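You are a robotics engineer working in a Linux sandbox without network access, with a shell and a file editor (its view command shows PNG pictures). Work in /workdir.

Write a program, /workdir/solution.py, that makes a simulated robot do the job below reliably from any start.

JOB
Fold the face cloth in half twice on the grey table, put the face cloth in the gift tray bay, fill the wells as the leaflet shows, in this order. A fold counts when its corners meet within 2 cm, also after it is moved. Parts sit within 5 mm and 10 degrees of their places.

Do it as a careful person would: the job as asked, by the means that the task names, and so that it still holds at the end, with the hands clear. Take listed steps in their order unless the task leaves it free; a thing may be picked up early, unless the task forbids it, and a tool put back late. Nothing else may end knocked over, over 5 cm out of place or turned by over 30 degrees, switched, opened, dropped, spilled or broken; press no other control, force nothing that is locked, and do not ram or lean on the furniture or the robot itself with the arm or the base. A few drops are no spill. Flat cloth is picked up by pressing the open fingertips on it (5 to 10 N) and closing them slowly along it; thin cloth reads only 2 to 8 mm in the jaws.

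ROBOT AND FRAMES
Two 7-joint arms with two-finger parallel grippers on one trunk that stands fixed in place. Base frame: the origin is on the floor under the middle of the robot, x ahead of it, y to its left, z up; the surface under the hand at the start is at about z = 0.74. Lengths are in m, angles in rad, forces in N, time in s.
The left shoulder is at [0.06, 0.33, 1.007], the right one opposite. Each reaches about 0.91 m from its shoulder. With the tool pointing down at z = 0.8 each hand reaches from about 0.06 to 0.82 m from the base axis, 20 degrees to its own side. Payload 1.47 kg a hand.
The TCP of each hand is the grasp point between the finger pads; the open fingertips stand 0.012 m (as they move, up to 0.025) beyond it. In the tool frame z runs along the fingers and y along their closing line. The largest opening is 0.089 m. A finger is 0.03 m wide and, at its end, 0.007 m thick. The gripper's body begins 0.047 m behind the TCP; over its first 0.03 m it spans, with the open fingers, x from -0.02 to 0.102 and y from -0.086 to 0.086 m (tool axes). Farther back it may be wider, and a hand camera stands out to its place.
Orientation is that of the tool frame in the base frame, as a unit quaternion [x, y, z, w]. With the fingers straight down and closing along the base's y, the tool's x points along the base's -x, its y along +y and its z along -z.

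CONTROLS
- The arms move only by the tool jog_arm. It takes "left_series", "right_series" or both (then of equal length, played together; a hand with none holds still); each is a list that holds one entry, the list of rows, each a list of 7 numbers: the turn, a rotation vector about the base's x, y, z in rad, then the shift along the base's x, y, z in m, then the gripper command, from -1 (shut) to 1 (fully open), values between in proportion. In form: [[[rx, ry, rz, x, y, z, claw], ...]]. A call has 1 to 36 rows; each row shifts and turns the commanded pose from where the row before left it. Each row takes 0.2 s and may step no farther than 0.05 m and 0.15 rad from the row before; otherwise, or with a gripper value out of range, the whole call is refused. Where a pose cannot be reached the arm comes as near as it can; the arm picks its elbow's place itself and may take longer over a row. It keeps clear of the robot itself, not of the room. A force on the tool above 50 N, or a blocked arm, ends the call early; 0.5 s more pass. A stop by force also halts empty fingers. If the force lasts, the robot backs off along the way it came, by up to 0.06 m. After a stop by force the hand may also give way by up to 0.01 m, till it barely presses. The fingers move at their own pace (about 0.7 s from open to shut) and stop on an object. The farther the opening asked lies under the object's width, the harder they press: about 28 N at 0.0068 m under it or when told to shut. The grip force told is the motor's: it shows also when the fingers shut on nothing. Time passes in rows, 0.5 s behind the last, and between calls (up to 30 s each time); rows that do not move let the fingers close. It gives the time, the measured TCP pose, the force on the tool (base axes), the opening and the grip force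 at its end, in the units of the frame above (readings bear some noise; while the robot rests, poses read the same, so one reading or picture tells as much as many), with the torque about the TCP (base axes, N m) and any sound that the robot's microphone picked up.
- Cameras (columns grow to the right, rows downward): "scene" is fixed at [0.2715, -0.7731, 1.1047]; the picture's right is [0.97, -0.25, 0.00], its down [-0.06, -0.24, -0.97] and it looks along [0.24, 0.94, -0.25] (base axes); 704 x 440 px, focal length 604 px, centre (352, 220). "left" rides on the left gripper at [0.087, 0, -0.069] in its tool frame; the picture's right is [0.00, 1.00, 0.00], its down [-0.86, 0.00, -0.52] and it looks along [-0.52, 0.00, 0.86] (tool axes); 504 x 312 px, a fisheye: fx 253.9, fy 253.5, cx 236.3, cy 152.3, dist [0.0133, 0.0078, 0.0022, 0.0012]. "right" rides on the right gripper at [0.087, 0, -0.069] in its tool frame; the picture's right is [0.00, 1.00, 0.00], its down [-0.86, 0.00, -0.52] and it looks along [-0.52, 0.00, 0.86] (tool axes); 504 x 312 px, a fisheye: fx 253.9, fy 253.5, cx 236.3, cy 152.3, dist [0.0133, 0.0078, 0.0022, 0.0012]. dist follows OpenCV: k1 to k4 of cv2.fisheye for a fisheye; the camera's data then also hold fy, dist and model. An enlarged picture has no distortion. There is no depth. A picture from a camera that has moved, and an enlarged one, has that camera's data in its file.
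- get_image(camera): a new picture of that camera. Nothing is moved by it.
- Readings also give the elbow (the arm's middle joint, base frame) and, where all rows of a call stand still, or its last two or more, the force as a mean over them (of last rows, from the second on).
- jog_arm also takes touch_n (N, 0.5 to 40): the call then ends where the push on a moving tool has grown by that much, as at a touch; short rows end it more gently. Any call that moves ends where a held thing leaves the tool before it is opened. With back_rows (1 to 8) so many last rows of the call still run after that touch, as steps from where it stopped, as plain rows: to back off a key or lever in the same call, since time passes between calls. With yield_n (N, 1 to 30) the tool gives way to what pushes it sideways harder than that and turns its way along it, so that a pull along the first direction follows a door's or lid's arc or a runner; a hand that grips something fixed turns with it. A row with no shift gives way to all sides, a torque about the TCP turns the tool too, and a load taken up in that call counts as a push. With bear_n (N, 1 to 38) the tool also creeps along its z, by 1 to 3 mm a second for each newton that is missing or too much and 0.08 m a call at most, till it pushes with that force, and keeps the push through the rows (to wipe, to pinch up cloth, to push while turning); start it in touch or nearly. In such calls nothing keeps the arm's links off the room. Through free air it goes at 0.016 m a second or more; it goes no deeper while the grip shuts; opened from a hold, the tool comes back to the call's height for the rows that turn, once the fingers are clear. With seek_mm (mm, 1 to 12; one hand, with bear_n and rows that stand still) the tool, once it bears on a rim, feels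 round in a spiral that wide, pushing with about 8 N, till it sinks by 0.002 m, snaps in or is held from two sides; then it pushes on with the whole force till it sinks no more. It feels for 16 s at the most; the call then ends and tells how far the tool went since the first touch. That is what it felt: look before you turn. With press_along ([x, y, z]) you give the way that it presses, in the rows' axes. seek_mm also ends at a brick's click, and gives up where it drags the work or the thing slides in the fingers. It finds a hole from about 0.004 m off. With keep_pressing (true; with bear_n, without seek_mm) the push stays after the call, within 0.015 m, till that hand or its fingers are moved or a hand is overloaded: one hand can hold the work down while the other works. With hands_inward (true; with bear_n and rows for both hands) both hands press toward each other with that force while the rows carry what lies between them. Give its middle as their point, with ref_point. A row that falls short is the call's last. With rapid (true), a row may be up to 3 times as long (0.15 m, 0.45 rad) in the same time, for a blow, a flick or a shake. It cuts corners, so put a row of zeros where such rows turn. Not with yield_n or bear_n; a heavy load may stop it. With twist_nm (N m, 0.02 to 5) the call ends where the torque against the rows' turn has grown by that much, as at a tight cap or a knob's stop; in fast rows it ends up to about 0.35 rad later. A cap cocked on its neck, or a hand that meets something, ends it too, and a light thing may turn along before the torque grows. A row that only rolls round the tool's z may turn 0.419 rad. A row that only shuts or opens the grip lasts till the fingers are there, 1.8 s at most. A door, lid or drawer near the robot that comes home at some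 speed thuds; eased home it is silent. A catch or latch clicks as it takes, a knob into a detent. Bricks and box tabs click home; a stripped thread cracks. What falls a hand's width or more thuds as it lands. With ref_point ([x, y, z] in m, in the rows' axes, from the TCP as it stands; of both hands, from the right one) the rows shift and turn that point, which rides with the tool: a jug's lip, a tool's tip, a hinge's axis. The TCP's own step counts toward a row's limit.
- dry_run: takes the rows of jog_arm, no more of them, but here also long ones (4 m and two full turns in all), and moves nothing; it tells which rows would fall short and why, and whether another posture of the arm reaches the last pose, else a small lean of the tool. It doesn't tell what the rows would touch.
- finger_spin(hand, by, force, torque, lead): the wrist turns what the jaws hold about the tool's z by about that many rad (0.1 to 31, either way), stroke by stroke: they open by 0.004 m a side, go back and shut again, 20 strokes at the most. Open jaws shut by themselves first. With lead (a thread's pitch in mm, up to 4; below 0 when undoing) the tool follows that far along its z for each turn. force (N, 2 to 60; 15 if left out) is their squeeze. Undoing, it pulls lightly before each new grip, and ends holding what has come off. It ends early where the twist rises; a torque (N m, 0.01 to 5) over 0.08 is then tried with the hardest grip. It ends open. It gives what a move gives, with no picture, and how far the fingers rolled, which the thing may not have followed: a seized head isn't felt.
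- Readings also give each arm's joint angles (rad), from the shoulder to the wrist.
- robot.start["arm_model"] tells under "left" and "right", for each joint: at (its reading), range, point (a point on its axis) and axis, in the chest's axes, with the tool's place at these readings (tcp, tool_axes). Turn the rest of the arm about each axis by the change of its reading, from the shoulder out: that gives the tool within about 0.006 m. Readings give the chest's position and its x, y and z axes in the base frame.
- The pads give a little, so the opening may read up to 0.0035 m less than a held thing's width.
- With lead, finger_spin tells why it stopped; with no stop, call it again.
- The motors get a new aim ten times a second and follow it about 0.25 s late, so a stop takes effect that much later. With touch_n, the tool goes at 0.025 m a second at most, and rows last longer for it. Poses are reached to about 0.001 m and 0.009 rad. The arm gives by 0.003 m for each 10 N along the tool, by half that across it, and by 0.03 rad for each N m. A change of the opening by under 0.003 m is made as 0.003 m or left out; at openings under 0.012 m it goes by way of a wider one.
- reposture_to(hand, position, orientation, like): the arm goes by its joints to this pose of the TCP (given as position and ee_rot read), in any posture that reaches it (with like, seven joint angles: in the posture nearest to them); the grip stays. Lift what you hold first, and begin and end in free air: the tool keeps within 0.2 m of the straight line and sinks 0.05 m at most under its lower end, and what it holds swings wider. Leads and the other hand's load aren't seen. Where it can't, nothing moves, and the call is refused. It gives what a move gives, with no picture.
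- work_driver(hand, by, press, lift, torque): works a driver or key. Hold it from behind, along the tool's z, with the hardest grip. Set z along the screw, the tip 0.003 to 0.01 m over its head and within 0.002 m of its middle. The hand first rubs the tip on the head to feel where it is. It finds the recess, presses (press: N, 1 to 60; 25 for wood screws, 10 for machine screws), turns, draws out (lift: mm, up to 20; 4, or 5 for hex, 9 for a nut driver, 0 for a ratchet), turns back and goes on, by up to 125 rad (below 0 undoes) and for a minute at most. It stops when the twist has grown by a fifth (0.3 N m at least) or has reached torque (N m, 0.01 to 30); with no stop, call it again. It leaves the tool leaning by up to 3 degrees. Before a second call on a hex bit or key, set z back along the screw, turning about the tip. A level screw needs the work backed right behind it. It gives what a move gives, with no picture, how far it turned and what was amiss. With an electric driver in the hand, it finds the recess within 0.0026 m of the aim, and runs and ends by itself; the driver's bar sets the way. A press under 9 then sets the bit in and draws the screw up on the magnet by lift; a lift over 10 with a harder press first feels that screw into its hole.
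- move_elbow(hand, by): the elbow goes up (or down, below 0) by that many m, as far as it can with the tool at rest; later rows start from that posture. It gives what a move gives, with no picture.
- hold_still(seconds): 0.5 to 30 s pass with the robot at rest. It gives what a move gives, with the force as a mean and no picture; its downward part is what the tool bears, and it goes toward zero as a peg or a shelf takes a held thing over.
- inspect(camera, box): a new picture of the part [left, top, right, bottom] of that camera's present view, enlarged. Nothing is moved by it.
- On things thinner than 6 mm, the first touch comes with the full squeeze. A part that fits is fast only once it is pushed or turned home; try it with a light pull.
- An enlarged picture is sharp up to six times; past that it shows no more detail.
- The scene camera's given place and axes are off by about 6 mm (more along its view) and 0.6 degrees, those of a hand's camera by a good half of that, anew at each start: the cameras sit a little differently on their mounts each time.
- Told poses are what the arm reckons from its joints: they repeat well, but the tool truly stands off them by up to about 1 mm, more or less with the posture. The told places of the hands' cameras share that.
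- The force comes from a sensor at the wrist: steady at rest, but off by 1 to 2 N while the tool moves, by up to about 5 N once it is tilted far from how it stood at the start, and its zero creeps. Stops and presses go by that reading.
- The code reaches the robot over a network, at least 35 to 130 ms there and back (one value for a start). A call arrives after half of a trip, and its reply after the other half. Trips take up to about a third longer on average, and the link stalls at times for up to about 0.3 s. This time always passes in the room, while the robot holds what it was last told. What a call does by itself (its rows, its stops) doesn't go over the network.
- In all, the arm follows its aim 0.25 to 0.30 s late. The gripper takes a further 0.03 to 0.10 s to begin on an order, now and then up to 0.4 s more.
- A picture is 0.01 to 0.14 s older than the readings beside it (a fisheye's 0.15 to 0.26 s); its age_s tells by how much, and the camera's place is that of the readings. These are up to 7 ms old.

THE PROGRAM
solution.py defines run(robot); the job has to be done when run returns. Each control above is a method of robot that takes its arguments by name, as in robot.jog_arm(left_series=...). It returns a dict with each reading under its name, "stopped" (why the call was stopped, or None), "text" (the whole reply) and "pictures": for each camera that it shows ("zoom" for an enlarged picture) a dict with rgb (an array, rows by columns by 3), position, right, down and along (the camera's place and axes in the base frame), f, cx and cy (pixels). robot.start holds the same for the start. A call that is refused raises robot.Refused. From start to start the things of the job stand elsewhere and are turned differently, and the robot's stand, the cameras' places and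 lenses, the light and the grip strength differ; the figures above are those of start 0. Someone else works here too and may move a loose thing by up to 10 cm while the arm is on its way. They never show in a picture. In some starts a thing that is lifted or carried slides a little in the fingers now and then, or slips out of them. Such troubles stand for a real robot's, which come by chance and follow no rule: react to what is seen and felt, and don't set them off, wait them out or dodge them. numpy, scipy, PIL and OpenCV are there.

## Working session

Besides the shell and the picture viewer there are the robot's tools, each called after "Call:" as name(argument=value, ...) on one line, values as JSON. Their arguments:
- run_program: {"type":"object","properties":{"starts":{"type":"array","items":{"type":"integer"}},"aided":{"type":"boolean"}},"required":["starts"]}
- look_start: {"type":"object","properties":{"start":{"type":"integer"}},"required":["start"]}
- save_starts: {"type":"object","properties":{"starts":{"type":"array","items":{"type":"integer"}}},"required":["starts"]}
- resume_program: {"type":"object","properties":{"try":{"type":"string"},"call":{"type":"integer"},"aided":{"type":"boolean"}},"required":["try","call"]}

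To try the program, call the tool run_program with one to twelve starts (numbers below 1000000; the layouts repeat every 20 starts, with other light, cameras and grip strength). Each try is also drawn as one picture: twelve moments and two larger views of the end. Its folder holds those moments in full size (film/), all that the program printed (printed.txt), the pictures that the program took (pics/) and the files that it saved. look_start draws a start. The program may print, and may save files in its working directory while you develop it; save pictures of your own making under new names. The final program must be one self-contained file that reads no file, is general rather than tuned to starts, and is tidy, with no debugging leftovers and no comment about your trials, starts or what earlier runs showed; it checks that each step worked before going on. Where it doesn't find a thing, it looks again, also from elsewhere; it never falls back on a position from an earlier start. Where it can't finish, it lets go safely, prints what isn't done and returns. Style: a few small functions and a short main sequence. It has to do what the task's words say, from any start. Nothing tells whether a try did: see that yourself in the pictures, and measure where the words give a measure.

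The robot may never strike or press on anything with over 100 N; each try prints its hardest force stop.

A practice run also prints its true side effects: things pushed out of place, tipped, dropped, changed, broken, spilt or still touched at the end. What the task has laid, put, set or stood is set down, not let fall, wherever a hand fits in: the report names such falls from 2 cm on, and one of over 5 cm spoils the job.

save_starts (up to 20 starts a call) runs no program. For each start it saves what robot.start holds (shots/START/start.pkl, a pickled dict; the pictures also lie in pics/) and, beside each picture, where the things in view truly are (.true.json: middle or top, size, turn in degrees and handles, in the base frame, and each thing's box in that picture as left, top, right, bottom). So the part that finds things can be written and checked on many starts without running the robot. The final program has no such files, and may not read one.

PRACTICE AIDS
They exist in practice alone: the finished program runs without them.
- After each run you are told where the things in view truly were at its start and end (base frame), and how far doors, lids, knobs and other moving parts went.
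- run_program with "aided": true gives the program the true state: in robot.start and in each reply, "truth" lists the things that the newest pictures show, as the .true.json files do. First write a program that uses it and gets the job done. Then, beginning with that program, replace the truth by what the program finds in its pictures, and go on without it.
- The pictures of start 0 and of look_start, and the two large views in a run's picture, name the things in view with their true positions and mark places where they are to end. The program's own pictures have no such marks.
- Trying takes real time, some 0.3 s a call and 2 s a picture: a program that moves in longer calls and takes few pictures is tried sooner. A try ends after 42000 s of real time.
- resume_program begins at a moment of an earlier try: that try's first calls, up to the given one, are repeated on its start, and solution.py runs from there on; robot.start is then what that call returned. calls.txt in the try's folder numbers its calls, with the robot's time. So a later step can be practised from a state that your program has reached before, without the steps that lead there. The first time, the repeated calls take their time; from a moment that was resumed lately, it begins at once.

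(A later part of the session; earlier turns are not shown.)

Call:
run_program(starts=[161,163,165,166,167,168,169,170,172,174,176,194], aided=true)

```text
start 161: the program ran to its end; ended at 414 s after 287 calls; force stops 0; side effects: none; picture: runs/026_start161/film.png
truly, at the start (base frame, m): face cloth middle [0.66, 0.234, 0.76], its own corners [[0.676, 0.307, 0.743], [0.604, 0.244, 0.743], [0.636, 0.093, 0.743], [0.762, 0.294, 0.744]], 36% lying open; grey table top [0.809, 0.211, 0.74], turned -90.0 degrees; gift tray bay top [0.726, -0.009, 0.744], turned -90.0 degrees; yellow guest soap middle [0.579, 0.034, 0.752], turned 156.0 degrees; orange guest soap middle [0.525, -0.276, 0.752], turned 79.0 degrees; red guest soap middle [0.568, 0.101, 0.752], turned -31.0 degrees; purple guest soap middle [0.497, 0.105, 0.752], turned -23.0 degrees; blue guest soap middle [0.516, -0.14, 0.752], turned 87.0 degrees; green guest soap middle [0.54, -0.044, 0.752], turned -143.0 degrees; bath oil vial middle [0.569, -0.222, 0.774], turned 165.0 degrees; bath oil vial middle [0.47, -0.245, 0.774], turned 148.0 degrees; lip balm stick middle [0.568, -0.128, 0.772], turned 81.0 degrees; lip balm stick middle [0.463, -0.183, 0.772], turned -126.0 degrees; lip balm stick middle [0.463, -0.071, 0.772], turned 82.0 degrees; yellow soap strip middle [0.699, -0.336, 0.747], turned -1.0 degrees
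truly, at the end (base frame, m): face cloth middle [0.727, -0.013, 0.757], its own corners [[0.787, 0.047, 0.747], [0.787, 0.052, 0.767], [0.791, 0.061, 0.763], [0.786, 0.056, 0.755]], 27% lying open; grey table top [0.809, 0.211, 0.74], turned -90.0 degrees; gift tray bay top [0.726, -0.009, 0.744], turned -90.0 degrees; yellow guest soap middle [0.787, -0.13, 0.756], turned 151.0 degrees; orange guest soap middle [0.725, -0.131, 0.756], turned 59.0 degrees; red guest soap middle [0.667, -0.131, 0.756], turned -1.0 degrees; purple guest soap middle [0.787, -0.186, 0.756], turned -28.0 degrees; blue guest soap middle [0.726, -0.187, 0.756], turned 92.0 degrees; green guest soap middle [0.667, -0.186, 0.756], turned -149.0 degrees; bath oil vial middle [0.801, -0.236, 0.778], turned 165.0 degrees; bath oil vial middle [0.761, -0.234, 0.778], turned 148.0 degrees; lip balm stick middle [0.722, -0.235, 0.776], turned 81.0 degrees; lip balm stick middle [0.687, -0.235, 0.776], turned -124.0 degrees; lip balm stick middle [0.649, -0.236, 0.776], turned 83.0 degrees; gift tray middle [0.726, -0.087, 0.752], turned -90.0 degrees; yellow soap strip middle [0.699, -0.336, 0.747], turned -1.0 degrees

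start 163: the program ran to its end; ended at 684 s after 485 calls; force stops 0; side effects: none; picture: runs/026_start163/film.png
truly, at the start (base frame, m): face cloth middle [0.61, 0.384, 0.76], its own corners [[0.626, 0.457, 0.743], [0.554, 0.394, 0.743], [0.586, 0.242, 0.743], [0.712, 0.444, 0.744]], 36% lying open; grey table top [0.759, 0.361, 0.74], turned -90.0 degrees; gift tray bay top [0.676, 0.14, 0.744], turned -90.0 degrees; yellow guest soap middle [0.463, 0.241, 0.752], turned -67.0 degrees; orange guest soap middle [0.444, -0.084, 0.752], turned -134.0 degrees; red guest soap middle [0.509, 0.167, 0.752], turned 169.0 degrees; purple guest soap middle [0.524, 0.06, 0.752], turned 170.0 degrees; blue guest soap middle [0.428, 0.052, 0.752], turned -47.0 degrees; green guest soap middle [0.528, 0.244, 0.752], turned -91.0 degrees; bath oil vial middle [0.411, 0.139, 0.774], turned 178.0 degrees; bath oil vial middle [0.436, -0.019, 0.774], turned 98.0 degrees; lip balm stick middle [0.4, 0.233, 0.772], turned -170.0 degrees; lip balm stick middle [0.442, 0.181, 0.772], turned -96.0 degrees; lip balm stick middle [0.479, -0.018, 0.772], turned 16.0 degrees; yellow soap strip middle [0.649, -0.186, 0.747], turned -1.0 degrees; purple soap strip middle [0.649, -0.23, 0.747], turned 0.0 degrees
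truly, at the end (base frame, m): face cloth middle [0.672, 0.135, 0.757], its own corners [[0.738, 0.194, 0.747], [0.738, 0.194, 0.768], [0.739, 0.205, 0.763], [0.732, 0.201, 0.755]], 26% lying open; grey table top [0.759, 0.361, 0.74], turned -90.0 degrees; gift tray bay top [0.676, 0.14, 0.744], turned -90.0 degrees; yellow guest soap middle [0.737, 0.018, 0.756], turned -118.0 degrees; orange guest soap middle [0.675, 0.018, 0.756], turned -119.0 degrees; red guest soap middle [0.617, 0.018, 0.756], turned 150.0 degrees; purple guest soap middle [0.736, -0.037, 0.756], turned -179.0 degrees; blue guest soap middle [0.677, -0.037, 0.756], turned -91.0 degrees; green guest soap middle [0.617, -0.038, 0.756], turned -127.0 degrees; bath oil vial middle [0.71, -0.086, 0.778], turned 168.0 degrees; bath oil vial middle [0.751, -0.086, 0.778], turned 39.0 degrees; lip balm stick middle [0.635, -0.086, 0.776], turned -169.0 degrees; lip balm stick middle [0.601, -0.086, 0.776], turned -96.0 degrees; lip balm stick middle [0.671, -0.086, 0.776], turned 11.0 degrees; gift tray middle [0.676, 0.063, 0.752], turned -90.0 degrees; yellow soap strip middle [0.649, -0.186, 0.747], turned -1.0 degrees

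start 165: the program ran to its end; ended at 572 s after 414 calls; force stops 0; side effects: none; picture: runs/026_start165/film.png
truly, at the start (base frame, m): face cloth middle [0.66, 0.334, 0.76], its own corners [[0.676, 0.407, 0.743], [0.604, 0.344, 0.743], [0.636, 0.192, 0.743], [0.762, 0.394, 0.744]], 36% lying open; grey table top [0.809, 0.311, 0.74], turned -90.0 degrees; gift tray bay top [0.726, 0.09, 0.744], turned -90.0 degrees; yellow guest soap middle [0.449, 0.199, 0.752], turned -61.0 degrees; orange guest soap middle [0.483, 0.058, 0.752], turned 109.0 degrees; red guest soap middle [0.527, 0.186, 0.752], turned 51.0 degrees; purple guest soap middle [0.5, -0.134, 0.752], turned 105.0 degrees; blue guest soap middle [0.58, 0.029, 0.752], turned -26.0 degrees; green guest soap middle [0.569, -0.048, 0.752], turned -19.0 degrees; bath oil vial middle [0.53, 0.118, 0.774], turned -94.0 degrees; bath oil vial middle [0.505, -0.079, 0.774], turned -17.0 degrees; lip balm stick middle [0.487, 0.116, 0.772], turned -113.0 degrees; lip balm stick middle [0.557, -0.124, 0.772], turned 95.0 degrees; lip balm stick middle [0.505, -0.008, 0.772], turned 20.0 degrees; yellow soap strip middle [0.699, -0.236, 0.747], turned -1.0 degrees; gift tray middle [0.726, 0.013, 0.752], turned -90.0 degrees
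truly, at the end (base frame, m): face cloth middle [0.731, 0.084, 0.757], its own corners [[0.793, 0.143, 0.747], [0.793, 0.148, 0.767], [0.794, 0.158, 0.761], [0.792, 0.151, 0.753]], 27% lying open; grey table top [0.809, 0.311, 0.74], turned -90.0 degrees; gift tray bay top [0.73, 0.089, 0.744], turned -90.0 degrees; yellow guest soap middle [0.791, -0.035, 0.756], turned -87.0 degrees; orange guest soap middle [0.73, -0.035, 0.756], turned 29.0 degrees; red guest soap middle [0.669, -0.033, 0.756], turned 2.0 degrees; purple guest soap middle [0.791, -0.09, 0.756], turned 57.0 degrees; blue guest soap middle [0.731, -0.088, 0.756], turned -31.0 degrees; green guest soap middle [0.671, -0.088, 0.756], turned -28.0 degrees; bath oil vial middle [0.765, -0.139, 0.778], turned -95.0 degrees; bath oil vial middle [0.803, -0.138, 0.778], turned -18.0 degrees; lip balm stick middle [0.653, -0.137, 0.776], turned -114.0 degrees; lip balm stick middle [0.725, -0.138, 0.776], turned 94.0 degrees; lip balm stick middle [0.689, -0.139, 0.776], turned 20.0 degrees; gift tray middle [0.73, 0.011, 0.752], turned -90.0 degrees; yellow soap strip middle [0.7, -0.237, 0.747], turned 1.0 degrees

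start 166: the program ran to its end; ended at 673 s after 505 calls; force stops 0; side effects: none; picture: runs/026_start166/film.png
truly, at the start (base frame, m): face cloth middle [0.66, 0.334, 0.76], its own corners [[0.676, 0.407, 0.743], [0.604, 0.344, 0.743], [0.636, 0.192, 0.743], [0.762, 0.394, 0.744]], 36% lying open; grey table top [0.809, 0.311, 0.74], turned -90.0 degrees; gift tray bay top [0.726, 0.09, 0.744], turned -90.0 degrees; yellow guest soap middle [0.476, 0.134, 0.752], turned 97.0 degrees; orange guest soap middle [0.54, 0.046, 0.752], turned -81.0 degrees; red guest soap middle [0.571, 0.127, 0.752], turned -24.0 degrees; purple guest soap middle [0.586, -0.137, 0.752], turned -163.0 degrees; blue guest soap middle [0.459, -0.031, 0.752], turned 6.0 degrees; green guest soap middle [0.557, -0.02, 0.752], turned -103.0 degrees; bath oil vial middle [0.53, -0.085, 0.774], turned 2.0 degrees; bath oil vial middle [0.457, -0.142, 0.774], turned 156.0 degrees; lip balm stick middle [0.555, 0.197, 0.772], turned 36.0 degrees; lip balm stick middle [0.511, -0.165, 0.772], turned -50.0 degrees; lip balm stick middle [0.462, 0.083, 0.772], turned -50.0 degrees; yellow soap strip middle [0.699, -0.236, 0.747], turned -1.0 degrees; gift tray middle [0.726, 0.013, 0.752], turned -90.0 degrees
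truly, at the end (base frame, m): face cloth middle [0.731, 0.083, 0.756], its own corners [[0.792, 0.15, 0.747], [0.793, 0.141, 0.767], [0.793, 0.154, 0.765], [0.79, 0.153, 0.757]], 27% lying open; grey table top [0.809, 0.311, 0.74], turned -90.0 degrees; gift tray bay top [0.728, 0.09, 0.744], turned -90.0 degrees; yellow guest soap middle [0.789, -0.032, 0.756], turned -117.0 degrees; orange guest soap middle [0.727, -0.033, 0.756], turned -62.0 degrees; red guest soap middle [0.668, -0.033, 0.756], turned -28.0 degrees; purple guest soap middle [0.788, -0.087, 0.756], turned -149.0 degrees; blue guest soap middle [0.728, -0.088, 0.756], turned 1.0 degrees; green guest soap middle [0.667, -0.088, 0.756], turned -116.0 degrees; bath oil vial middle [0.802, -0.138, 0.778], turned 2.0 degrees; bath oil vial middle [0.761, -0.137, 0.778], turned 156.0 degrees; lip balm stick middle [0.652, -0.138, 0.776], turned 26.0 degrees; lip balm stick middle [0.724, -0.137, 0.776], turned -46.0 degrees; lip balm stick middle [0.688, -0.136, 0.776], turned -50.0 degrees; gift tray middle [0.728, 0.012, 0.752], turned -90.0 degrees; yellow soap strip middle [0.699, -0.236, 0.747], turned -1.0 degrees

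start 167: the program ran to its end; ended at 421 s after 290 calls; force stops 0; side effects: none; picture: runs/026_start167/film.png
truly, at the start (base frame, m): face cloth middle [0.56, 0.284, 0.76], its own corners [[0.576, 0.357, 0.743], [0.504, 0.294, 0.743], [0.536, 0.143, 0.743], [0.662, 0.344, 0.744]], 36% lying open; grey table top [0.709, 0.261, 0.74], turned -90.0 degrees; gift tray bay top [0.626, 0.041, 0.744], turned -90.0 degrees; yellow guest soap middle [0.475, 0.143, 0.752], turned -92.0 degrees; orange guest soap middle [0.374, -0.003, 0.752], turned -148.0 degrees; red guest soap middle [0.407, 0.144, 0.752], turned 48.0 degrees; purple guest soap middle [0.473, -0.158, 0.752], turned 107.0 degrees; blue guest soap middle [0.41, -0.125, 0.752], turned 88.0 degrees; green guest soap middle [0.479, 0.007, 0.752], turned 90.0 degrees; bath oil vial middle [0.424, 0.071, 0.774], turned -85.0 degrees; bath oil vial middle [0.365, -0.183, 0.774], turned 40.0 degrees; lip balm stick middle [0.459, -0.042, 0.772], turned 154.0 degrees; lip balm stick middle [0.43, 0.016, 0.772], turned -109.0 degrees; lip balm stick middle [0.4, -0.076, 0.772], turned 54.0 degrees; yellow soap strip middle [0.599, -0.286, 0.747], turned -1.0 degrees; gift tray middle [0.626, -0.037, 0.752], turned -90.0 degrees
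truly, at the end (base frame, m): face cloth middle [0.626, 0.039, 0.756], its own corners [[0.684, 0.109, 0.747], [0.688, 0.096, 0.768], [0.689, 0.107, 0.764], [0.683, 0.115, 0.758]], 26% lying open; grey table top [0.709, 0.261, 0.74], turned -90.0 degrees; gift tray bay top [0.626, 0.041, 0.744], turned -90.0 degrees; yellow guest soap middle [0.685, -0.082, 0.756], turned -92.0 degrees; orange guest soap middle [0.625, -0.082, 0.756], turned -117.0 degrees; red guest soap middle [0.565, -0.082, 0.756], turned 88.0 degrees; purple guest soap middle [0.685, -0.136, 0.756], turned 117.0 degrees; blue guest soap middle [0.627, -0.137, 0.756], turned 27.0 degrees; green guest soap middle [0.567, -0.137, 0.756], turned 61.0 degrees; bath oil vial middle [0.661, -0.186, 0.778], turned -85.0 degrees; bath oil vial middle [0.7, -0.185, 0.778], turned 39.0 degrees; lip balm stick middle [0.623, -0.186, 0.776], turned 154.0 degrees; lip balm stick middle [0.549, -0.185, 0.776], turned -109.0 degrees; lip balm stick middle [0.587, -0.186, 0.776], turned 55.0 degrees; gift tray middle [0.626, -0.037, 0.752], turned -90.0 degrees; yellow soap strip middle [0.599, -0.286, 0.747], turned -1.0 degrees

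start 168: the program ran to its end; ended at 1503 s after 1268 calls; force stops 0; side effects: none; picture: runs/026_start168/film.png
truly, at the start (base frame, m): face cloth middle [0.61, 0.234, 0.76], its own corners [[0.626, 0.307, 0.743], [0.554, 0.244, 0.743], [0.586, 0.093, 0.743], [0.712, 0.294, 0.744]], 36% lying open; grey table top [0.759, 0.211, 0.74], turned -90.0 degrees; gift tray bay top [0.676, -0.009, 0.744], turned -90.0 degrees; yellow guest soap middle [0.492, 0.019, 0.752], turned 163.0 degrees; orange guest soap middle [0.412, -0.001, 0.752], turned 79.0 degrees; red guest soap middle [0.521, 0.103, 0.752], turned 167.0 degrees; purple guest soap middle [0.441, -0.249, 0.752], turned -121.0 degrees; blue guest soap middle [0.433, -0.171, 0.752], turned -123.0 degrees; green guest soap middle [0.484, -0.107, 0.752], turned 81.0 degrees; bath oil vial middle [0.405, 0.172, 0.774], turned -11.0 degrees; bath oil vial middle [0.512, -0.037, 0.774], turned -44.0 degrees; lip balm stick middle [0.521, -0.229, 0.772], turned -156.0 degrees; lip balm stick middle [0.533, -0.104, 0.772], turned 28.0 degrees; lip balm stick middle [0.427, -0.096, 0.772], turned 53.0 degrees; gift tray middle [0.676, -0.087, 0.752], turned -90.0 degrees; yellow soap strip middle [0.649, -0.336, 0.747], turned -1.0 degrees
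truly, at the end (base frame, m): face cloth middle [0.675, -0.015, 0.756], its own corners [[0.736, 0.046, 0.747], [0.736, 0.047, 0.767], [0.739, 0.059, 0.762], [0.736, 0.055, 0.755]], 26% lying open; grey table top [0.759, 0.211, 0.74], turned -90.0 degrees; gift tray bay top [0.676, -0.009, 0.744], turned -90.0 degrees; yellow guest soap middle [0.639, -0.034, 0.777], turned -172.0 degrees; orange guest soap middle [0.677, -0.132, 0.756], turned 29.0 degrees; red guest soap middle [0.615, -0.132, 0.756], turned 177.0 degrees; purple guest soap middle [0.441, -0.249, 0.752], turned -121.0 degrees; blue guest soap middle [0.433, -0.171, 0.752], turned -123.0 degrees; green guest soap middle [0.617, -0.187, 0.756], turned 64.0 degrees; bath oil vial middle [0.418, 0.068, 0.774], turned -11.0 degrees; bath oil vial middle [0.512, -0.037, 0.774], turned -44.0 degrees; lip balm stick middle [0.521, -0.229, 0.772], turned -156.0 degrees; lip balm stick middle [0.533, -0.104, 0.772], turned 28.0 degrees; lip balm stick middle [0.427, -0.096, 0.772], turned 53.0 degrees; gift tray middle [0.676, -0.087, 0.752], turned -90.0 degrees; yellow soap strip middle [0.649, -0.336, 0.747], turned -1.0 degrees

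start 169: the program ran to its end; ended at 436 s after 304 calls; force stops 0; side effects: none; picture: runs/026_start169/film.png
truly, at the start (base frame, m): face cloth middle [0.56, 0.284, 0.76], its own corners [[0.576, 0.357, 0.743], [0.504, 0.294, 0.743], [0.536, 0.142, 0.743], [0.662, 0.344, 0.744]], 36% lying open; grey table top [0.709, 0.261, 0.74], turned -90.0 degrees; gift tray bay top [0.626, 0.04, 0.744], turned -90.0 degrees; yellow guest soap middle [0.485, 0.047, 0.752], turned 71.0 degrees; orange guest soap middle [0.379, -0.011, 0.752], turned -51.0 degrees; red guest soap middle [0.346, 0.123, 0.752], turned 153.0 degrees; purple guest soap middle [0.48, -0.149, 0.752], turned -2.0 degrees; blue guest soap middle [0.412, -0.16, 0.752], turned 104.0 degrees; green guest soap middle [0.423, -0.085, 0.752], turned -86.0 degrees; bath oil vial middle [0.419, 0.132, 0.774], turned 90.0 degrees; bath oil vial middle [0.351, -0.117, 0.774], turned -85.0 degrees; lip balm stick middle [0.486, 0.152, 0.772], turned -148.0 degrees; lip balm stick middle [0.472, 0.104, 0.772], turned -137.0 degrees; lip balm stick middle [0.478, -0.075, 0.772], turned 31.0 degrees; gift tray middle [0.626, -0.037, 0.752], turned -90.0 degrees; yellow soap strip middle [0.599, -0.286, 0.747], turned -1.0 degrees
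truly, at the end (base frame, m): face cloth middle [0.626, 0.034, 0.757], its own corners [[0.687, 0.092, 0.747], [0.685, 0.097, 0.766], [0.692, 0.108, 0.762], [0.691, 0.098, 0.755]], 26% lying open; grey table top [0.709, 0.261, 0.74], turned -90.0 degrees; gift tray bay top [0.626, 0.04, 0.744], turned -90.0 degrees; yellow guest soap middle [0.687, -0.081, 0.756], turned 96.0 degrees; orange guest soap middle [0.626, -0.081, 0.756], turned -61.0 degrees; red guest soap middle [0.567, -0.082, 0.756], turned 153.0 degrees; purple guest soap middle [0.684, -0.137, 0.756], turned 28.0 degrees; blue guest soap middle [0.626, -0.136, 0.756], turned 119.0 degrees; green guest soap middle [0.566, -0.137, 0.756], turned -91.0 degrees; bath oil vial middle [0.66, -0.187, 0.778], turned 89.0 degrees; bath oil vial middle [0.7, -0.186, 0.778], turned -86.0 degrees; lip balm stick middle [0.586, -0.187, 0.776], turned -143.0 degrees; lip balm stick middle [0.55, -0.186, 0.776], turned -137.0 degrees; lip balm stick middle [0.622, -0.186, 0.776], turned 30.0 degrees; gift tray middle [0.626, -0.037, 0.752], turned -90.0 degrees; yellow soap strip middle [0.599, -0.286, 0.747], turned -1.0 degrees

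start 170: the program ran to its end; ended at 569 s after 385 calls; force stops 0; side effects: none; picture: runs/026_start170/film.png
truly, at the start (base frame, m): face cloth middle [0.51, 0.234, 0.76], its own corners [[0.526, 0.307, 0.743], [0.454, 0.244, 0.743], [0.486, 0.093, 0.743], [0.612, 0.294, 0.744]], 36% lying open; grey table top [0.659, 0.211, 0.74], turned -90.0 degrees; gift tray bay top [0.576, -0.009, 0.744], turned -90.0 degrees; yellow guest soap middle [0.422, 0.025, 0.752], turned 76.0 degrees; orange guest soap middle [0.343, 0.006, 0.752], turned -145.0 degrees; red guest soap middle [0.357, 0.084, 0.752], turned 97.0 degrees; purple guest soap middle [0.422, -0.217, 0.752], turned -167.0 degrees; blue guest soap middle [0.359, -0.186, 0.752], turned 91.0 degrees; green guest soap middle [0.365, -0.107, 0.752], turned 85.0 degrees; bath oil vial middle [0.442, 0.105, 0.774], turned 73.0 degrees; bath oil vial middle [0.405, -0.052, 0.774], turned -52.0 degrees; lip balm stick middle [0.307, 0.151, 0.772], turned 24.0 degrees; lip balm stick middle [0.305, -0.262, 0.772], turned 177.0 degrees; lip balm stick middle [0.303, -0.137, 0.772], turned -89.0 degrees; yellow soap strip middle [0.549, -0.336, 0.747], turned -1.0 degrees; purple soap strip middle [0.549, -0.38, 0.747], turned 0.0 degrees
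truly, at the end (base frame, m): face cloth middle [0.577, -0.01, 0.756], its own corners [[0.64, 0.051, 0.748], [0.638, 0.048, 0.766], [0.643, 0.061, 0.762], [0.64, 0.058, 0.755]], 26% lying open; grey table top [0.659, 0.211, 0.74], turned -90.0 degrees; gift tray bay top [0.578, -0.012, 0.744], turned -90.0 degrees; yellow guest soap middle [0.639, -0.133, 0.756], turned 57.0 degrees; orange guest soap middle [0.578, -0.135, 0.756], turned -90.0 degrees; red guest soap middle [0.517, -0.134, 0.756], turned 92.0 degrees; purple guest soap middle [0.639, -0.19, 0.756], turned -152.0 degrees; blue guest soap middle [0.579, -0.19, 0.756], turned 92.0 degrees; green guest soap middle [0.519, -0.188, 0.756], turned 85.0 degrees; bath oil vial middle [0.611, -0.237, 0.778], turned 73.0 degrees; bath oil vial middle [0.652, -0.237, 0.778], turned -51.0 degrees; lip balm stick middle [0.573, -0.238, 0.776], turned 38.0 degrees; lip balm stick middle [0.539, -0.237, 0.776], turned 175.0 degrees; lip balm stick middle [0.501, -0.237, 0.776], turned -88.0 degrees; gift tray middle [0.578, -0.089, 0.752], turned -90.0 degrees; yellow soap strip middle [0.549, -0.336, 0.747], turned -1.0 degrees

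start 172: the program ran to its end; ended at 463 s after 332 calls; force stops 0; side effects: none; picture: runs/026_start172/film.png
truly, at the start (base frame, m): face cloth middle [0.56, 0.234, 0.76], its own corners [[0.576, 0.307, 0.743], [0.504, 0.244, 0.743], [0.536, 0.093, 0.743], [0.662, 0.294, 0.744]], 36% lying open; grey table top [0.709, 0.211, 0.74], turned -90.0 degrees; gift tray bay top [0.626, -0.009, 0.744], turned -90.0 degrees; yellow guest soap middle [0.473, 0.093, 0.752], turned 48.0 degrees; orange guest soap middle [0.435, -0.038, 0.752], turned 85.0 degrees; red guest soap middle [0.399, 0.079, 0.752], turned 90.0 degrees; purple guest soap middle [0.446, 0.02, 0.752], turned 174.0 degrees; blue guest soap middle [0.392, -0.149, 0.752], turned -87.0 degrees; green guest soap middle [0.478, -0.152, 0.752], turned 115.0 degrees; bath oil vial middle [0.363, -0.008, 0.774], turned 147.0 degrees; bath oil vial middle [0.445, -0.232, 0.774], turned -108.0 degrees; lip balm stick middle [0.351, 0.077, 0.772], turned -33.0 degrees; lip balm stick middle [0.378, -0.235, 0.772], turned -155.0 degrees; lip balm stick middle [0.362, -0.101, 0.772], turned 166.0 degrees; yellow soap strip middle [0.599, -0.336, 0.747], turned -1.0 degrees; gift tray middle [0.626, -0.087, 0.752], turned -90.0 degrees
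truly, at the end (base frame, m): face cloth middle [0.627, -0.014, 0.757], its own corners [[0.69, 0.045, 0.748], [0.689, 0.047, 0.767], [0.692, 0.058, 0.764], [0.689, 0.054, 0.756]], 26% lying open; grey table top [0.709, 0.211, 0.74], turned -90.0 degrees; gift tray bay top [0.626, -0.009, 0.744], turned -90.0 degrees; yellow guest soap middle [0.685, -0.131, 0.756], turned 59.0 degrees; orange guest soap middle [0.627, -0.131, 0.756], turned 84.0 degrees; red guest soap middle [0.567, -0.131, 0.756], turned 90.0 degrees; purple guest soap middle [0.687, -0.186, 0.756], turned 180.0 degrees; blue guest soap middle [0.625, -0.186, 0.756], turned -63.0 degrees; green guest soap middle [0.567, -0.186, 0.756], turned 84.0 degrees; bath oil vial middle [0.661, -0.235, 0.778], turned 147.0 degrees; bath oil vial middle [0.7, -0.236, 0.778], turned -110.0 degrees; lip balm stick middle [0.623, -0.236, 0.776], turned -34.0 degrees; lip balm stick middle [0.587, -0.236, 0.776], turned -155.0 degrees; lip balm stick middle [0.55, -0.235, 0.776], turned 166.0 degrees; gift tray middle [0.626, -0.087, 0.752], turned -90.0 degrees; yellow soap strip middle [0.599, -0.336, 0.747], turned -1.0 degrees

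start 174: the program ran to its end; ended at 1504 s after 883 calls; force stops 0; side effects: gt oil0 on the floor; picture: runs/026_start174/film.png
truly, at the start (base frame, m): face cloth middle [0.553, 0.189, 0.772], its own corners [[0.578, 0.255, 0.743], [0.504, 0.194, 0.743], [0.539, 0.093, 0.743], [0.658, 0.201, 0.747]], 25% lying open; grey table top [0.709, 0.161, 0.74], turned -90.0 degrees; gift tray bay top [0.626, -0.059, 0.744], turned -90.0 degrees; yellow guest soap middle [0.476, -0.069, 0.752], turned 111.0 degrees; orange guest soap middle [0.39, -0.091, 0.752], turned 90.0 degrees; red guest soap middle [0.445, 0.015, 0.752], turned -143.0 degrees; purple guest soap middle [0.483, -0.287, 0.752], turned 118.0 degrees; blue guest soap middle [0.391, -0.21, 0.752], turned -103.0 degrees; green guest soap middle [0.451, -0.157, 0.752], turned 92.0 degrees; bath oil vial middle [0.366, -0.035, 0.774], turned -174.0 degrees; bath oil vial middle [0.407, -0.265, 0.774], turned -51.0 degrees; lip balm stick middle [0.393, 0.009, 0.772], turned 87.0 degrees; lip balm stick middle [0.466, -0.233, 0.772], turned -18.0 degrees; gift tray middle [0.626, -0.137, 0.752], turned -90.0 degrees; yellow soap strip middle [0.599, -0.386, 0.747], turned -1.0 degrees; purple soap strip middle [0.599, -0.43, 0.747], turned 0.0 degrees
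truly, at the end (base frame, m): face cloth middle [0.618, 0.084, 0.749], its own corners [[0.515, 0.156, 0.761], [0.728, 0.026, 0.756], [0.659, -0.065, 0.774], [0.562, 0.127, 0.743]], 56% lying open; grey table top [0.709, 0.161, 0.74], turned -90.0 degrees; gift tray bay top [0.663, -0.141, 0.744], turned -98.0 degrees; yellow guest soap middle [0.476, -0.069, 0.752], turned 111.0 degrees; orange guest soap middle [0.39, -0.091, 0.752], turned 90.0 degrees; red guest soap middle [0.444, -0.02, 0.752], turned -95.0 degrees; purple guest soap middle [0.37, -0.151, 0.752], turned 78.0 degrees; blue guest soap middle [0.391, -0.21, 0.752], turned -103.0 degrees; green guest soap middle [0.484, -0.211, 0.752], turned 92.0 degrees; bath oil vial middle [0.298, -0.185, 0.013], turned 77.0 degrees; bath oil vial middle [0.445, -0.125, 0.774], turned -26.0 degrees; lip balm stick middle [0.372, -0.067, 0.772], turned 131.0 degrees; lip balm stick middle [0.441, -0.28, 0.772], turned 1.0 degrees; lip balm stick middle [0.42, -0.066, 0.772], turned 67.0 degrees; gift tray middle [0.652, -0.217, 0.752], turned -98.0 degrees; yellow soap strip middle [0.598, -0.393, 0.747], turned -8.0 degrees

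start 176: the program ran to its end; ended at 442 s after 294 calls; force stops 0; side effects: none; picture: runs/026_start176/film.png
truly, at the start (base frame, m): face cloth middle [0.51, 0.334, 0.76], its own corners [[0.526, 0.407, 0.743], [0.454, 0.344, 0.743], [0.486, 0.192, 0.743], [0.612, 0.394, 0.744]], 36% lying open; grey table top [0.659, 0.311, 0.74], turned -90.0 degrees; gift tray bay top [0.576, 0.09, 0.744], turned -90.0 degrees; yellow guest soap middle [0.423, 0.161, 0.752], turned -26.0 degrees; orange guest soap middle [0.419, 0.073, 0.752], turned 154.0 degrees; red guest soap middle [0.346, 0.123, 0.752], turned 100.0 degrees; purple guest soap middle [0.43, -0.136, 0.752], turned 94.0 degrees; blue guest soap middle [0.327, -0.055, 0.752], turned -40.0 degrees; green guest soap middle [0.329, -0.129, 0.752], turned -83.0 degrees; bath oil vial middle [0.3, 0.176, 0.774], turned -124.0 degrees; bath oil vial middle [0.441, -0.059, 0.774], turned -50.0 degrees; lip balm stick middle [0.385, -0.019, 0.772], turned 168.0 degrees; lip balm stick middle [0.363, 0.037, 0.772], turned -24.0 degrees; lip balm stick middle [0.313, 0.002, 0.772], turned -119.0 degrees; yellow soap strip middle [0.549, -0.236, 0.747], turned -1.0 degrees; purple soap strip middle [0.549, -0.28, 0.747], turned 0.0 degrees
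truly, at the end (base frame, m): face cloth middle [0.577, 0.085, 0.757], its own corners [[0.642, 0.142, 0.748], [0.641, 0.146, 0.768], [0.642, 0.157, 0.763], [0.641, 0.15, 0.756]], 26% lying open; grey table top [0.659, 0.311, 0.74], turned -90.0 degrees; gift tray bay top [0.577, 0.091, 0.744], turned -90.0 degrees; yellow guest soap middle [0.638, -0.031, 0.756], turned -31.0 degrees; orange guest soap middle [0.578, -0.031, 0.756], turned 150.0 degrees; red guest soap middle [0.518, -0.031, 0.756], turned 120.0 degrees; purple guest soap middle [0.639, -0.086, 0.756], turned 60.0 degrees; blue guest soap middle [0.579, -0.087, 0.756], turned -91.0 degrees; green guest soap middle [0.519, -0.086, 0.756], turned -89.0 degrees; bath oil vial middle [0.611, -0.134, 0.778], turned -124.0 degrees; bath oil vial middle [0.651, -0.136, 0.778], turned -50.0 degrees; lip balm stick middle [0.573, -0.137, 0.776], turned 168.0 degrees; lip balm stick middle [0.538, -0.137, 0.776], turned -24.0 degrees; lip balm stick middle [0.501, -0.136, 0.776], turned -119.0 degrees; gift tray middle [0.577, 0.013, 0.752], turned -90.0 degrees; yellow soap strip middle [0.549, -0.236, 0.747], turned -1.0 degrees

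start 194: the program ran to its end; ended at 1507 s after 1084 calls; force stops 0; side effects: none; picture: runs/026_start194/film.png
truly, at the start (base frame, m): face cloth middle [0.553, 0.189, 0.772], its own corners [[0.578, 0.255, 0.743], [0.504, 0.194, 0.743], [0.539, 0.093, 0.743], [0.658, 0.201, 0.747]], 25% lying open; grey table top [0.709, 0.161, 0.74], turned -90.0 degrees; gift tray bay top [0.626, -0.059, 0.744], turned -90.0 degrees; yellow guest soap middle [0.476, -0.069, 0.752], turned 111.0 degrees; orange guest soap middle [0.39, -0.091, 0.752], turned 90.0 degrees; red guest soap middle [0.445, 0.015, 0.752], turned -143.0 degrees; purple guest soap middle [0.483, -0.287, 0.752], turned 118.0 degrees; blue guest soap middle [0.391, -0.21, 0.752], turned -103.0 degrees; green guest soap middle [0.451, -0.157, 0.752], turned 92.0 degrees; bath oil vial middle [0.366, -0.035, 0.774], turned -174.0 degrees; bath oil vial middle [0.407, -0.265, 0.774], turned -51.0 degrees; lip balm stick middle [0.393, 0.009, 0.772], turned 87.0 degrees; lip balm stick middle [0.466, -0.233, 0.772], turned -18.0 degrees; gift tray middle [0.626, -0.137, 0.752], turned -90.0 degrees; yellow soap strip middle [0.599, -0.386, 0.747], turned -1.0 degrees; purple soap strip middle [0.599, -0.43, 0.747], turned 0.0 degrees
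truly, at the end (base frame, m): face cloth middle [0.637, -0.088, 0.757], its own corners [[0.694, -0.01, 0.756], [0.71, -0.03, 0.766], [0.703, -0.029, 0.747], [0.706, -0.029, 0.753]], 27% lying open; grey table top [0.709, 0.161, 0.74], turned -90.0 degrees; gift tray bay top [0.637, -0.078, 0.744], turned -93.0 degrees; yellow guest soap middle [0.692, -0.203, 0.756], turned 151.0 degrees; orange guest soap middle [0.632, -0.201, 0.756], turned -3.0 degrees; red guest soap middle [0.571, -0.198, 0.756], turned -156.0 degrees; purple guest soap middle [0.369, -0.15, 0.752], turned 77.0 degrees; blue guest soap middle [0.391, -0.21, 0.752], turned -103.0 degrees; green guest soap middle [0.483, -0.21, 0.752], turned 93.0 degrees; bath oil vial middle [0.366, -0.035, 0.774], turned -174.0 degrees; bath oil vial middle [0.484, -0.134, 0.774], turned -38.0 degrees; lip balm stick middle [0.393, 0.009, 0.772], turned 87.0 degrees; lip balm stick middle [0.442, -0.287, 0.772], turned 154.0 degrees; lip balm stick middle [0.417, -0.038, 0.772], turned -18.0 degrees; gift tray middle [0.633, -0.155, 0.752], turned -93.0 degrees; yellow soap strip middle [0.599, -0.386, 0.747], turned -1.0 degrees
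```

```bash
cd /workdir; for s in 161 167 169 172 176; do echo "== $s"; cut -c1-170 runs/026_start$s/log.txt | grep -v "insert True took [0-4]\.\|fill .* True"; done
```

```text
== 161
33 t=43 cloth folds 0 rag 1 L221 W154 a89 | -133,96,3 -205,33,3 -173,-118,3 -47,83,4 open 0.36 top 57
35 t=46.2 make_room  -> [0.6788 0.2139]
38 t=50 cloth folds 0 rag 1 L220 W155 a87 | -133,96,3 -205,33,3 -173,-118,3 -47,83,4 open 0.36 top 57
44 t=62.3 drag  -> [0.5352 0.2997]
47 t=65 cloth folds 0 rag 1 L229 W168 a105 | -294,196,7 -326,101,3 -240,-34,3 -175,206,6 open 0.41 top 53
59 t=81.2 take_corners  -> True
67 t=94.3 lay_lower_half  -> (0.2389,dict)
73 t=104 cloth folds 1 rag 0 L284 W138 a94 | -224,263,4 -211,-15,3 -203,0,4 -230,269,16 open 0.52 top 21
79 t=118.0 second_fold  -> None
82 t=121 cloth folds 2 rag 0 L147 W142 a93 | at -224,253: 1,-7,4 -2,1,25 3,7,21 -3,0,12 SPREAD 14/22 open 0.27 top 36
90 t=133 cloth folds 2 rag 0 L147 W141 a-180 | at -395,434: 8,2,3 0,-2,22 -7,4,18 0,-2,10 SPREAD 15/21 open 0.27 top 33
97 t=146.3 take_open_side  -> True
103 t=162 cloth folds 2 rag 0 L151 W143 a91 | at -21,-157: -1,-7,7 -1,-2,27 3,7,23 -2,2,15 SPREAD 14/21 open 0.27 top 38
REPOSTURE 105 right
END t=414 red 1/0/0/y-1 ora 1/0/0/y-1 yel 1/0/0/y1 gre 1/0/0/y1 blu 1/0/0/y2 pur 1/0/0/y2 via 1/0/0 via 1/0/0 bal 0/0/0 bal 1/0/0 bal 1/0/0
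cloth at -21,-157: -1,-7,7 -1,-2,27 3,7,23 -2,2,15 SPREAD 14/21 open 0.27 top 38
== 167
33 t=45 cloth folds 0 rag 1 L222 W155 a89 | -133,96,3 -205,33,3 -173,-118,3 -47,83,4 open 0.36 top 57
35 t=49.0 make_room  -> [0.5792 0.2624]
38 t=52 cloth folds 0 rag 1 L221 W156 a87 | -133,96,3 -205,33,3 -173,-118,3 -47,83,4 open 0.36 top 57
44 t=64.6 drag  -> [0.4351 0.3495]
47 t=68 cloth folds 0 rag 1 L230 W169 a102 | -286,195,7 -324,101,3 -241,-34,3 -172,206,6 open 0.41 top 52
59 t=83.5 take_corners  -> True
67 t=96.3 lay_lower_half  -> (0.2409,dict)
73 t=107 cloth folds 1 rag 0 L285 W139 a94 | -226,267,4 -212,-10,3 -204,4,5 -231,272,15 open 0.52 top 21
79 t=119.6 second_fold  -> None
82 t=122 cloth folds 2 rag 0 L146 W141 a92 | at -226,254: 2,-3,4 -2,-2,26 2,4,21 -3,2,13 SPREAD 7/22 open 0.27 top 37
90 t=135 cloth folds 2 rag 0 L146 W139 a-180 | at -396,384: 5,2,0 2,-2,23 -4,2,18 -2,-2,10 SPREAD 9/23 open 0.26 top 33
97 t=149.0 take_open_side  -> True
103 t=164 cloth folds 2 rag 0 L147 W146 a94 | at -23,-154: -2,2,7 2,-11,28 3,0,24 -3,8,18 SPREAD 19/25 open 0.26 top 38
   184 blue w37.7 [ 3.1 -0.   0.3] tilt 0 insert True took 12.5 foot z -0.3
END t=420 red 1/0/0/y-2 ora 1/0/0/y3 yel 1/0/0/y-2 gre 1/0/0/y1 blu 1/0/0/y-3 pur 0/0/0/y-3 via 0/0/0 via 1/0/0 bal 1/0/0 bal 1/0/0 bal 1/0/0
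cloth at -23,-154: -2,2,7 2,-11,28 3,0,24 -3,8,18 SPREAD 19/25 open 0.26 top 38
== 169
33 t=45 cloth folds 0 rag 1 L221 W155 a89 | -133,96,3 -205,33,3 -173,-119,3 -47,83,4 open 0.36 top 57
41-44 t=61 set_down vial True [0.4184 0.1169]
51-54 t=75 set_down balm True [0.4184 0.0569]
55 t=77.9 make_room  -> [0.5789 0.2633]
58 t=81 cloth folds 0 rag 1 L220 W155 a87 | -133,96,3 -205,33,3 -173,-119,3 -47,83,4 open 0.36 top 57
64 t=93.4 drag  -> [0.4359 0.3494]
67 t=96 cloth folds 0 rag 1 L226 W171 a101 | -285,193,5 -327,104,3 -241,-33,3 -170,202,6 open 0.41 top 54
79 t=111.9 take_corners  -> True
87 t=124.2 lay_lower_half  -> (0.2344,dict)
93 t=134 cloth folds 1 rag 0 L283 W139 a95 | -224,259,3 -207,-16,3 -199,-2,3 -225,264,14 open 0.51 top 21
99 t=146.2 second_fold  -> None
102 t=149 cloth folds 2 rag 0 L150 W140 a92 | at -222,252: 1,-6,3 -4,-1,26 4,9,22 0,0,13 SPREAD 15/24 open 0.27 top 38
110 t=161 cloth folds 2 rag 0 L150 W140 a-180 | at -391,382: 8,1,3 1,-3,24 -9,4,20 1,0,12 SPREAD 17/24 open 0.26 top 35
117 t=176.0 take_open_side  -> True
123 t=191 cloth folds 2 rag 0 L151 W144 a90 | at -20,-162: -2,-7,7 -4,-2,26 3,10,22 2,-1,15 SPREAD 17/23 open 0.26 top 39
END t=436 red 1/0/0/y3 ora 0/0/0/y-1 yel 1/0/0/y6 gre 1/0/0/y-1 blu 0/0/0/y-1 pur 2/0/0/y-2 via 0/0/0 via 1/0/0 bal 0/0/0 bal 1/0/0 bal 0/0/0
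cloth at -20,-162: -2,-7,7 -4,-2,26 3,9,22 2,-1,15 SPREAD 16/22 open 0.26 top 39
== 172
33 t=43 cloth folds 0 rag 1 L220 W155 a89 | -133,96,3 -205,33,3 -173,-118,3 -47,83,4 open 0.36 top 57
   !! 35 right hand out of reach, approached as far as the arm can: row 8 (row 8: the arm would meet the robot's body; short by 0.023 m and 0.017 rad)
REPOSTURE 35 right
44-47 t=66 set_down balm True [ 0.4784 -0.0847]
48 t=67.6 make_room  -> [0.5792 0.2133]
51 t=70 cloth folds 0 rag 1 L219 W155 a87 | -133,96,3 -205,33,3 -173,-118,3 -47,83,4 open 0.36 top 57
57 t=83.2 drag  -> [0.4356 0.299 ]
60 t=86 cloth folds 0 rag 1 L224 W174 a99 | -286,189,8 -340,102,3 -249,-36,3 -175,202,6 open 0.42 top 54
72 t=105.4 take_corners  -> True
80 t=117.1 lay_lower_half  -> (0.2351,dict)
86 t=126 cloth folds 1 rag 0 L283 W138 a95 | -227,263,4 -210,-14,3 -201,-1,4 -232,265,15 open 0.52 top 20
92 t=138.1 second_fold  -> None
95 t=141 cloth folds 2 rag 0 L146 W142 a92 | at -224,254: 1,-5,4 -2,0,24 4,6,20 -2,-1,12 SPREAD 11/20 open 0.27 top 36
103 t=153 cloth folds 2 rag 0 L147 W141 a-181 | at -393,432: 6,1,3 0,-3,22 -7,3,19 1,-2,11 SPREAD 13/20 open 0.28 top 34
110 t=165.2 take_open_side  -> True
116 t=180 cloth folds 2 rag 0 L150 W144 a89 | at -19,-160: 0,-6,8 -1,-4,27 2,7,24 -1,3,16 SPREAD 13/20 open 0.26 top 37
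132-143 t=216 fill orange False
164-167 t=244 settled orange at [ 433 -121   12] tilt 0 head 0 | true tilt 0 yaw 85 err [-1  1  0]
143-167 t=244 tidy_up filled 1 missing []
END t=463 red 0/0/0/y0 ora 1/0/0/y-6 yel 0/0/0/y-1 gre 0/0/0/y-6 blu 1/0/0/y-3 pur 1/0/0/y0 via 0/0/0 via 1/0/0 bal 1/0/0 bal 1/0/0 bal 0/0/0
cloth at -19,-160: 0,-6,8 -1,-4,27 2,7,24 -1,3,16 SPREAD 13/20 open 0.26 top 37
== 176
33 t=46 cloth folds 0 rag 1 L221 W154 a89 | -133,96,3 -205,33,3 -173,-119,3 -47,83,4 open 0.36 top 57
35 t=48.2 make_room  -> [0.5289 0.3126]
38 t=51 cloth folds 0 rag 1 L220 W154 a87 | -133,96,3 -205,33,3 -173,-119,3 -47,83,4 open 0.36 top 57
44 t=64.0 drag  -> [0.386  0.3989]
47 t=67 cloth folds 0 rag 1 L225 W168 a101 | -284,189,6 -325,99,3 -242,-37,3 -169,202,6 open 0.42 top 53
59 t=83.7 take_corners  -> True
67 t=98.0 lay_lower_half  -> (0.2376,dict)
73 t=108 cloth folds 1 rag 0 L283 W138 a95 | -228,261,4 -210,-16,3 -202,-3,4 -234,265,16 open 0.52 top 20
79 t=121.8 second_fold  -> None
82 t=126 cloth folds 2 rag 0 L147 W140 a94 | at -228,250: 4,-7,4 -3,1,24 2,8,20 -1,-2,13 SPREAD 15/22 open 0.26 top 37
90 t=139 cloth folds 2 rag 0 L147 W139 a-181 | at -392,335: 8,2,3 -1,-3,23 -8,1,18 2,-1,11 SPREAD 16/22 open 0.27 top 35
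97 t=153.7 take_open_side  -> True
103 t=169 cloth folds 2 rag 0 L153 W143 a89 | at -18,-162: 1,-7,8 -1,-3,28 1,8,23 0,1,16 SPREAD 15/21 open 0.26 top 37
REPOSTURE 165 right
REPOSTURE 184 right
REPOSTURE 202 right
END t=442 red 1/0/0/y0 ora 1/0/0/y0 yel 1/0/0/y-1 gre 2/0/0/y1 blu 2/0/0/y-1 pur 2/0/0/y0 via 0/0/0 via 1/0/0 bal 1/0/0 bal 2/0/0 bal 0/0/0
cloth at -18,-162: 1,-7,8 0,-3,28 1,8,23 0,1,16 SPREAD 15/21 open 0.26 top 37
```

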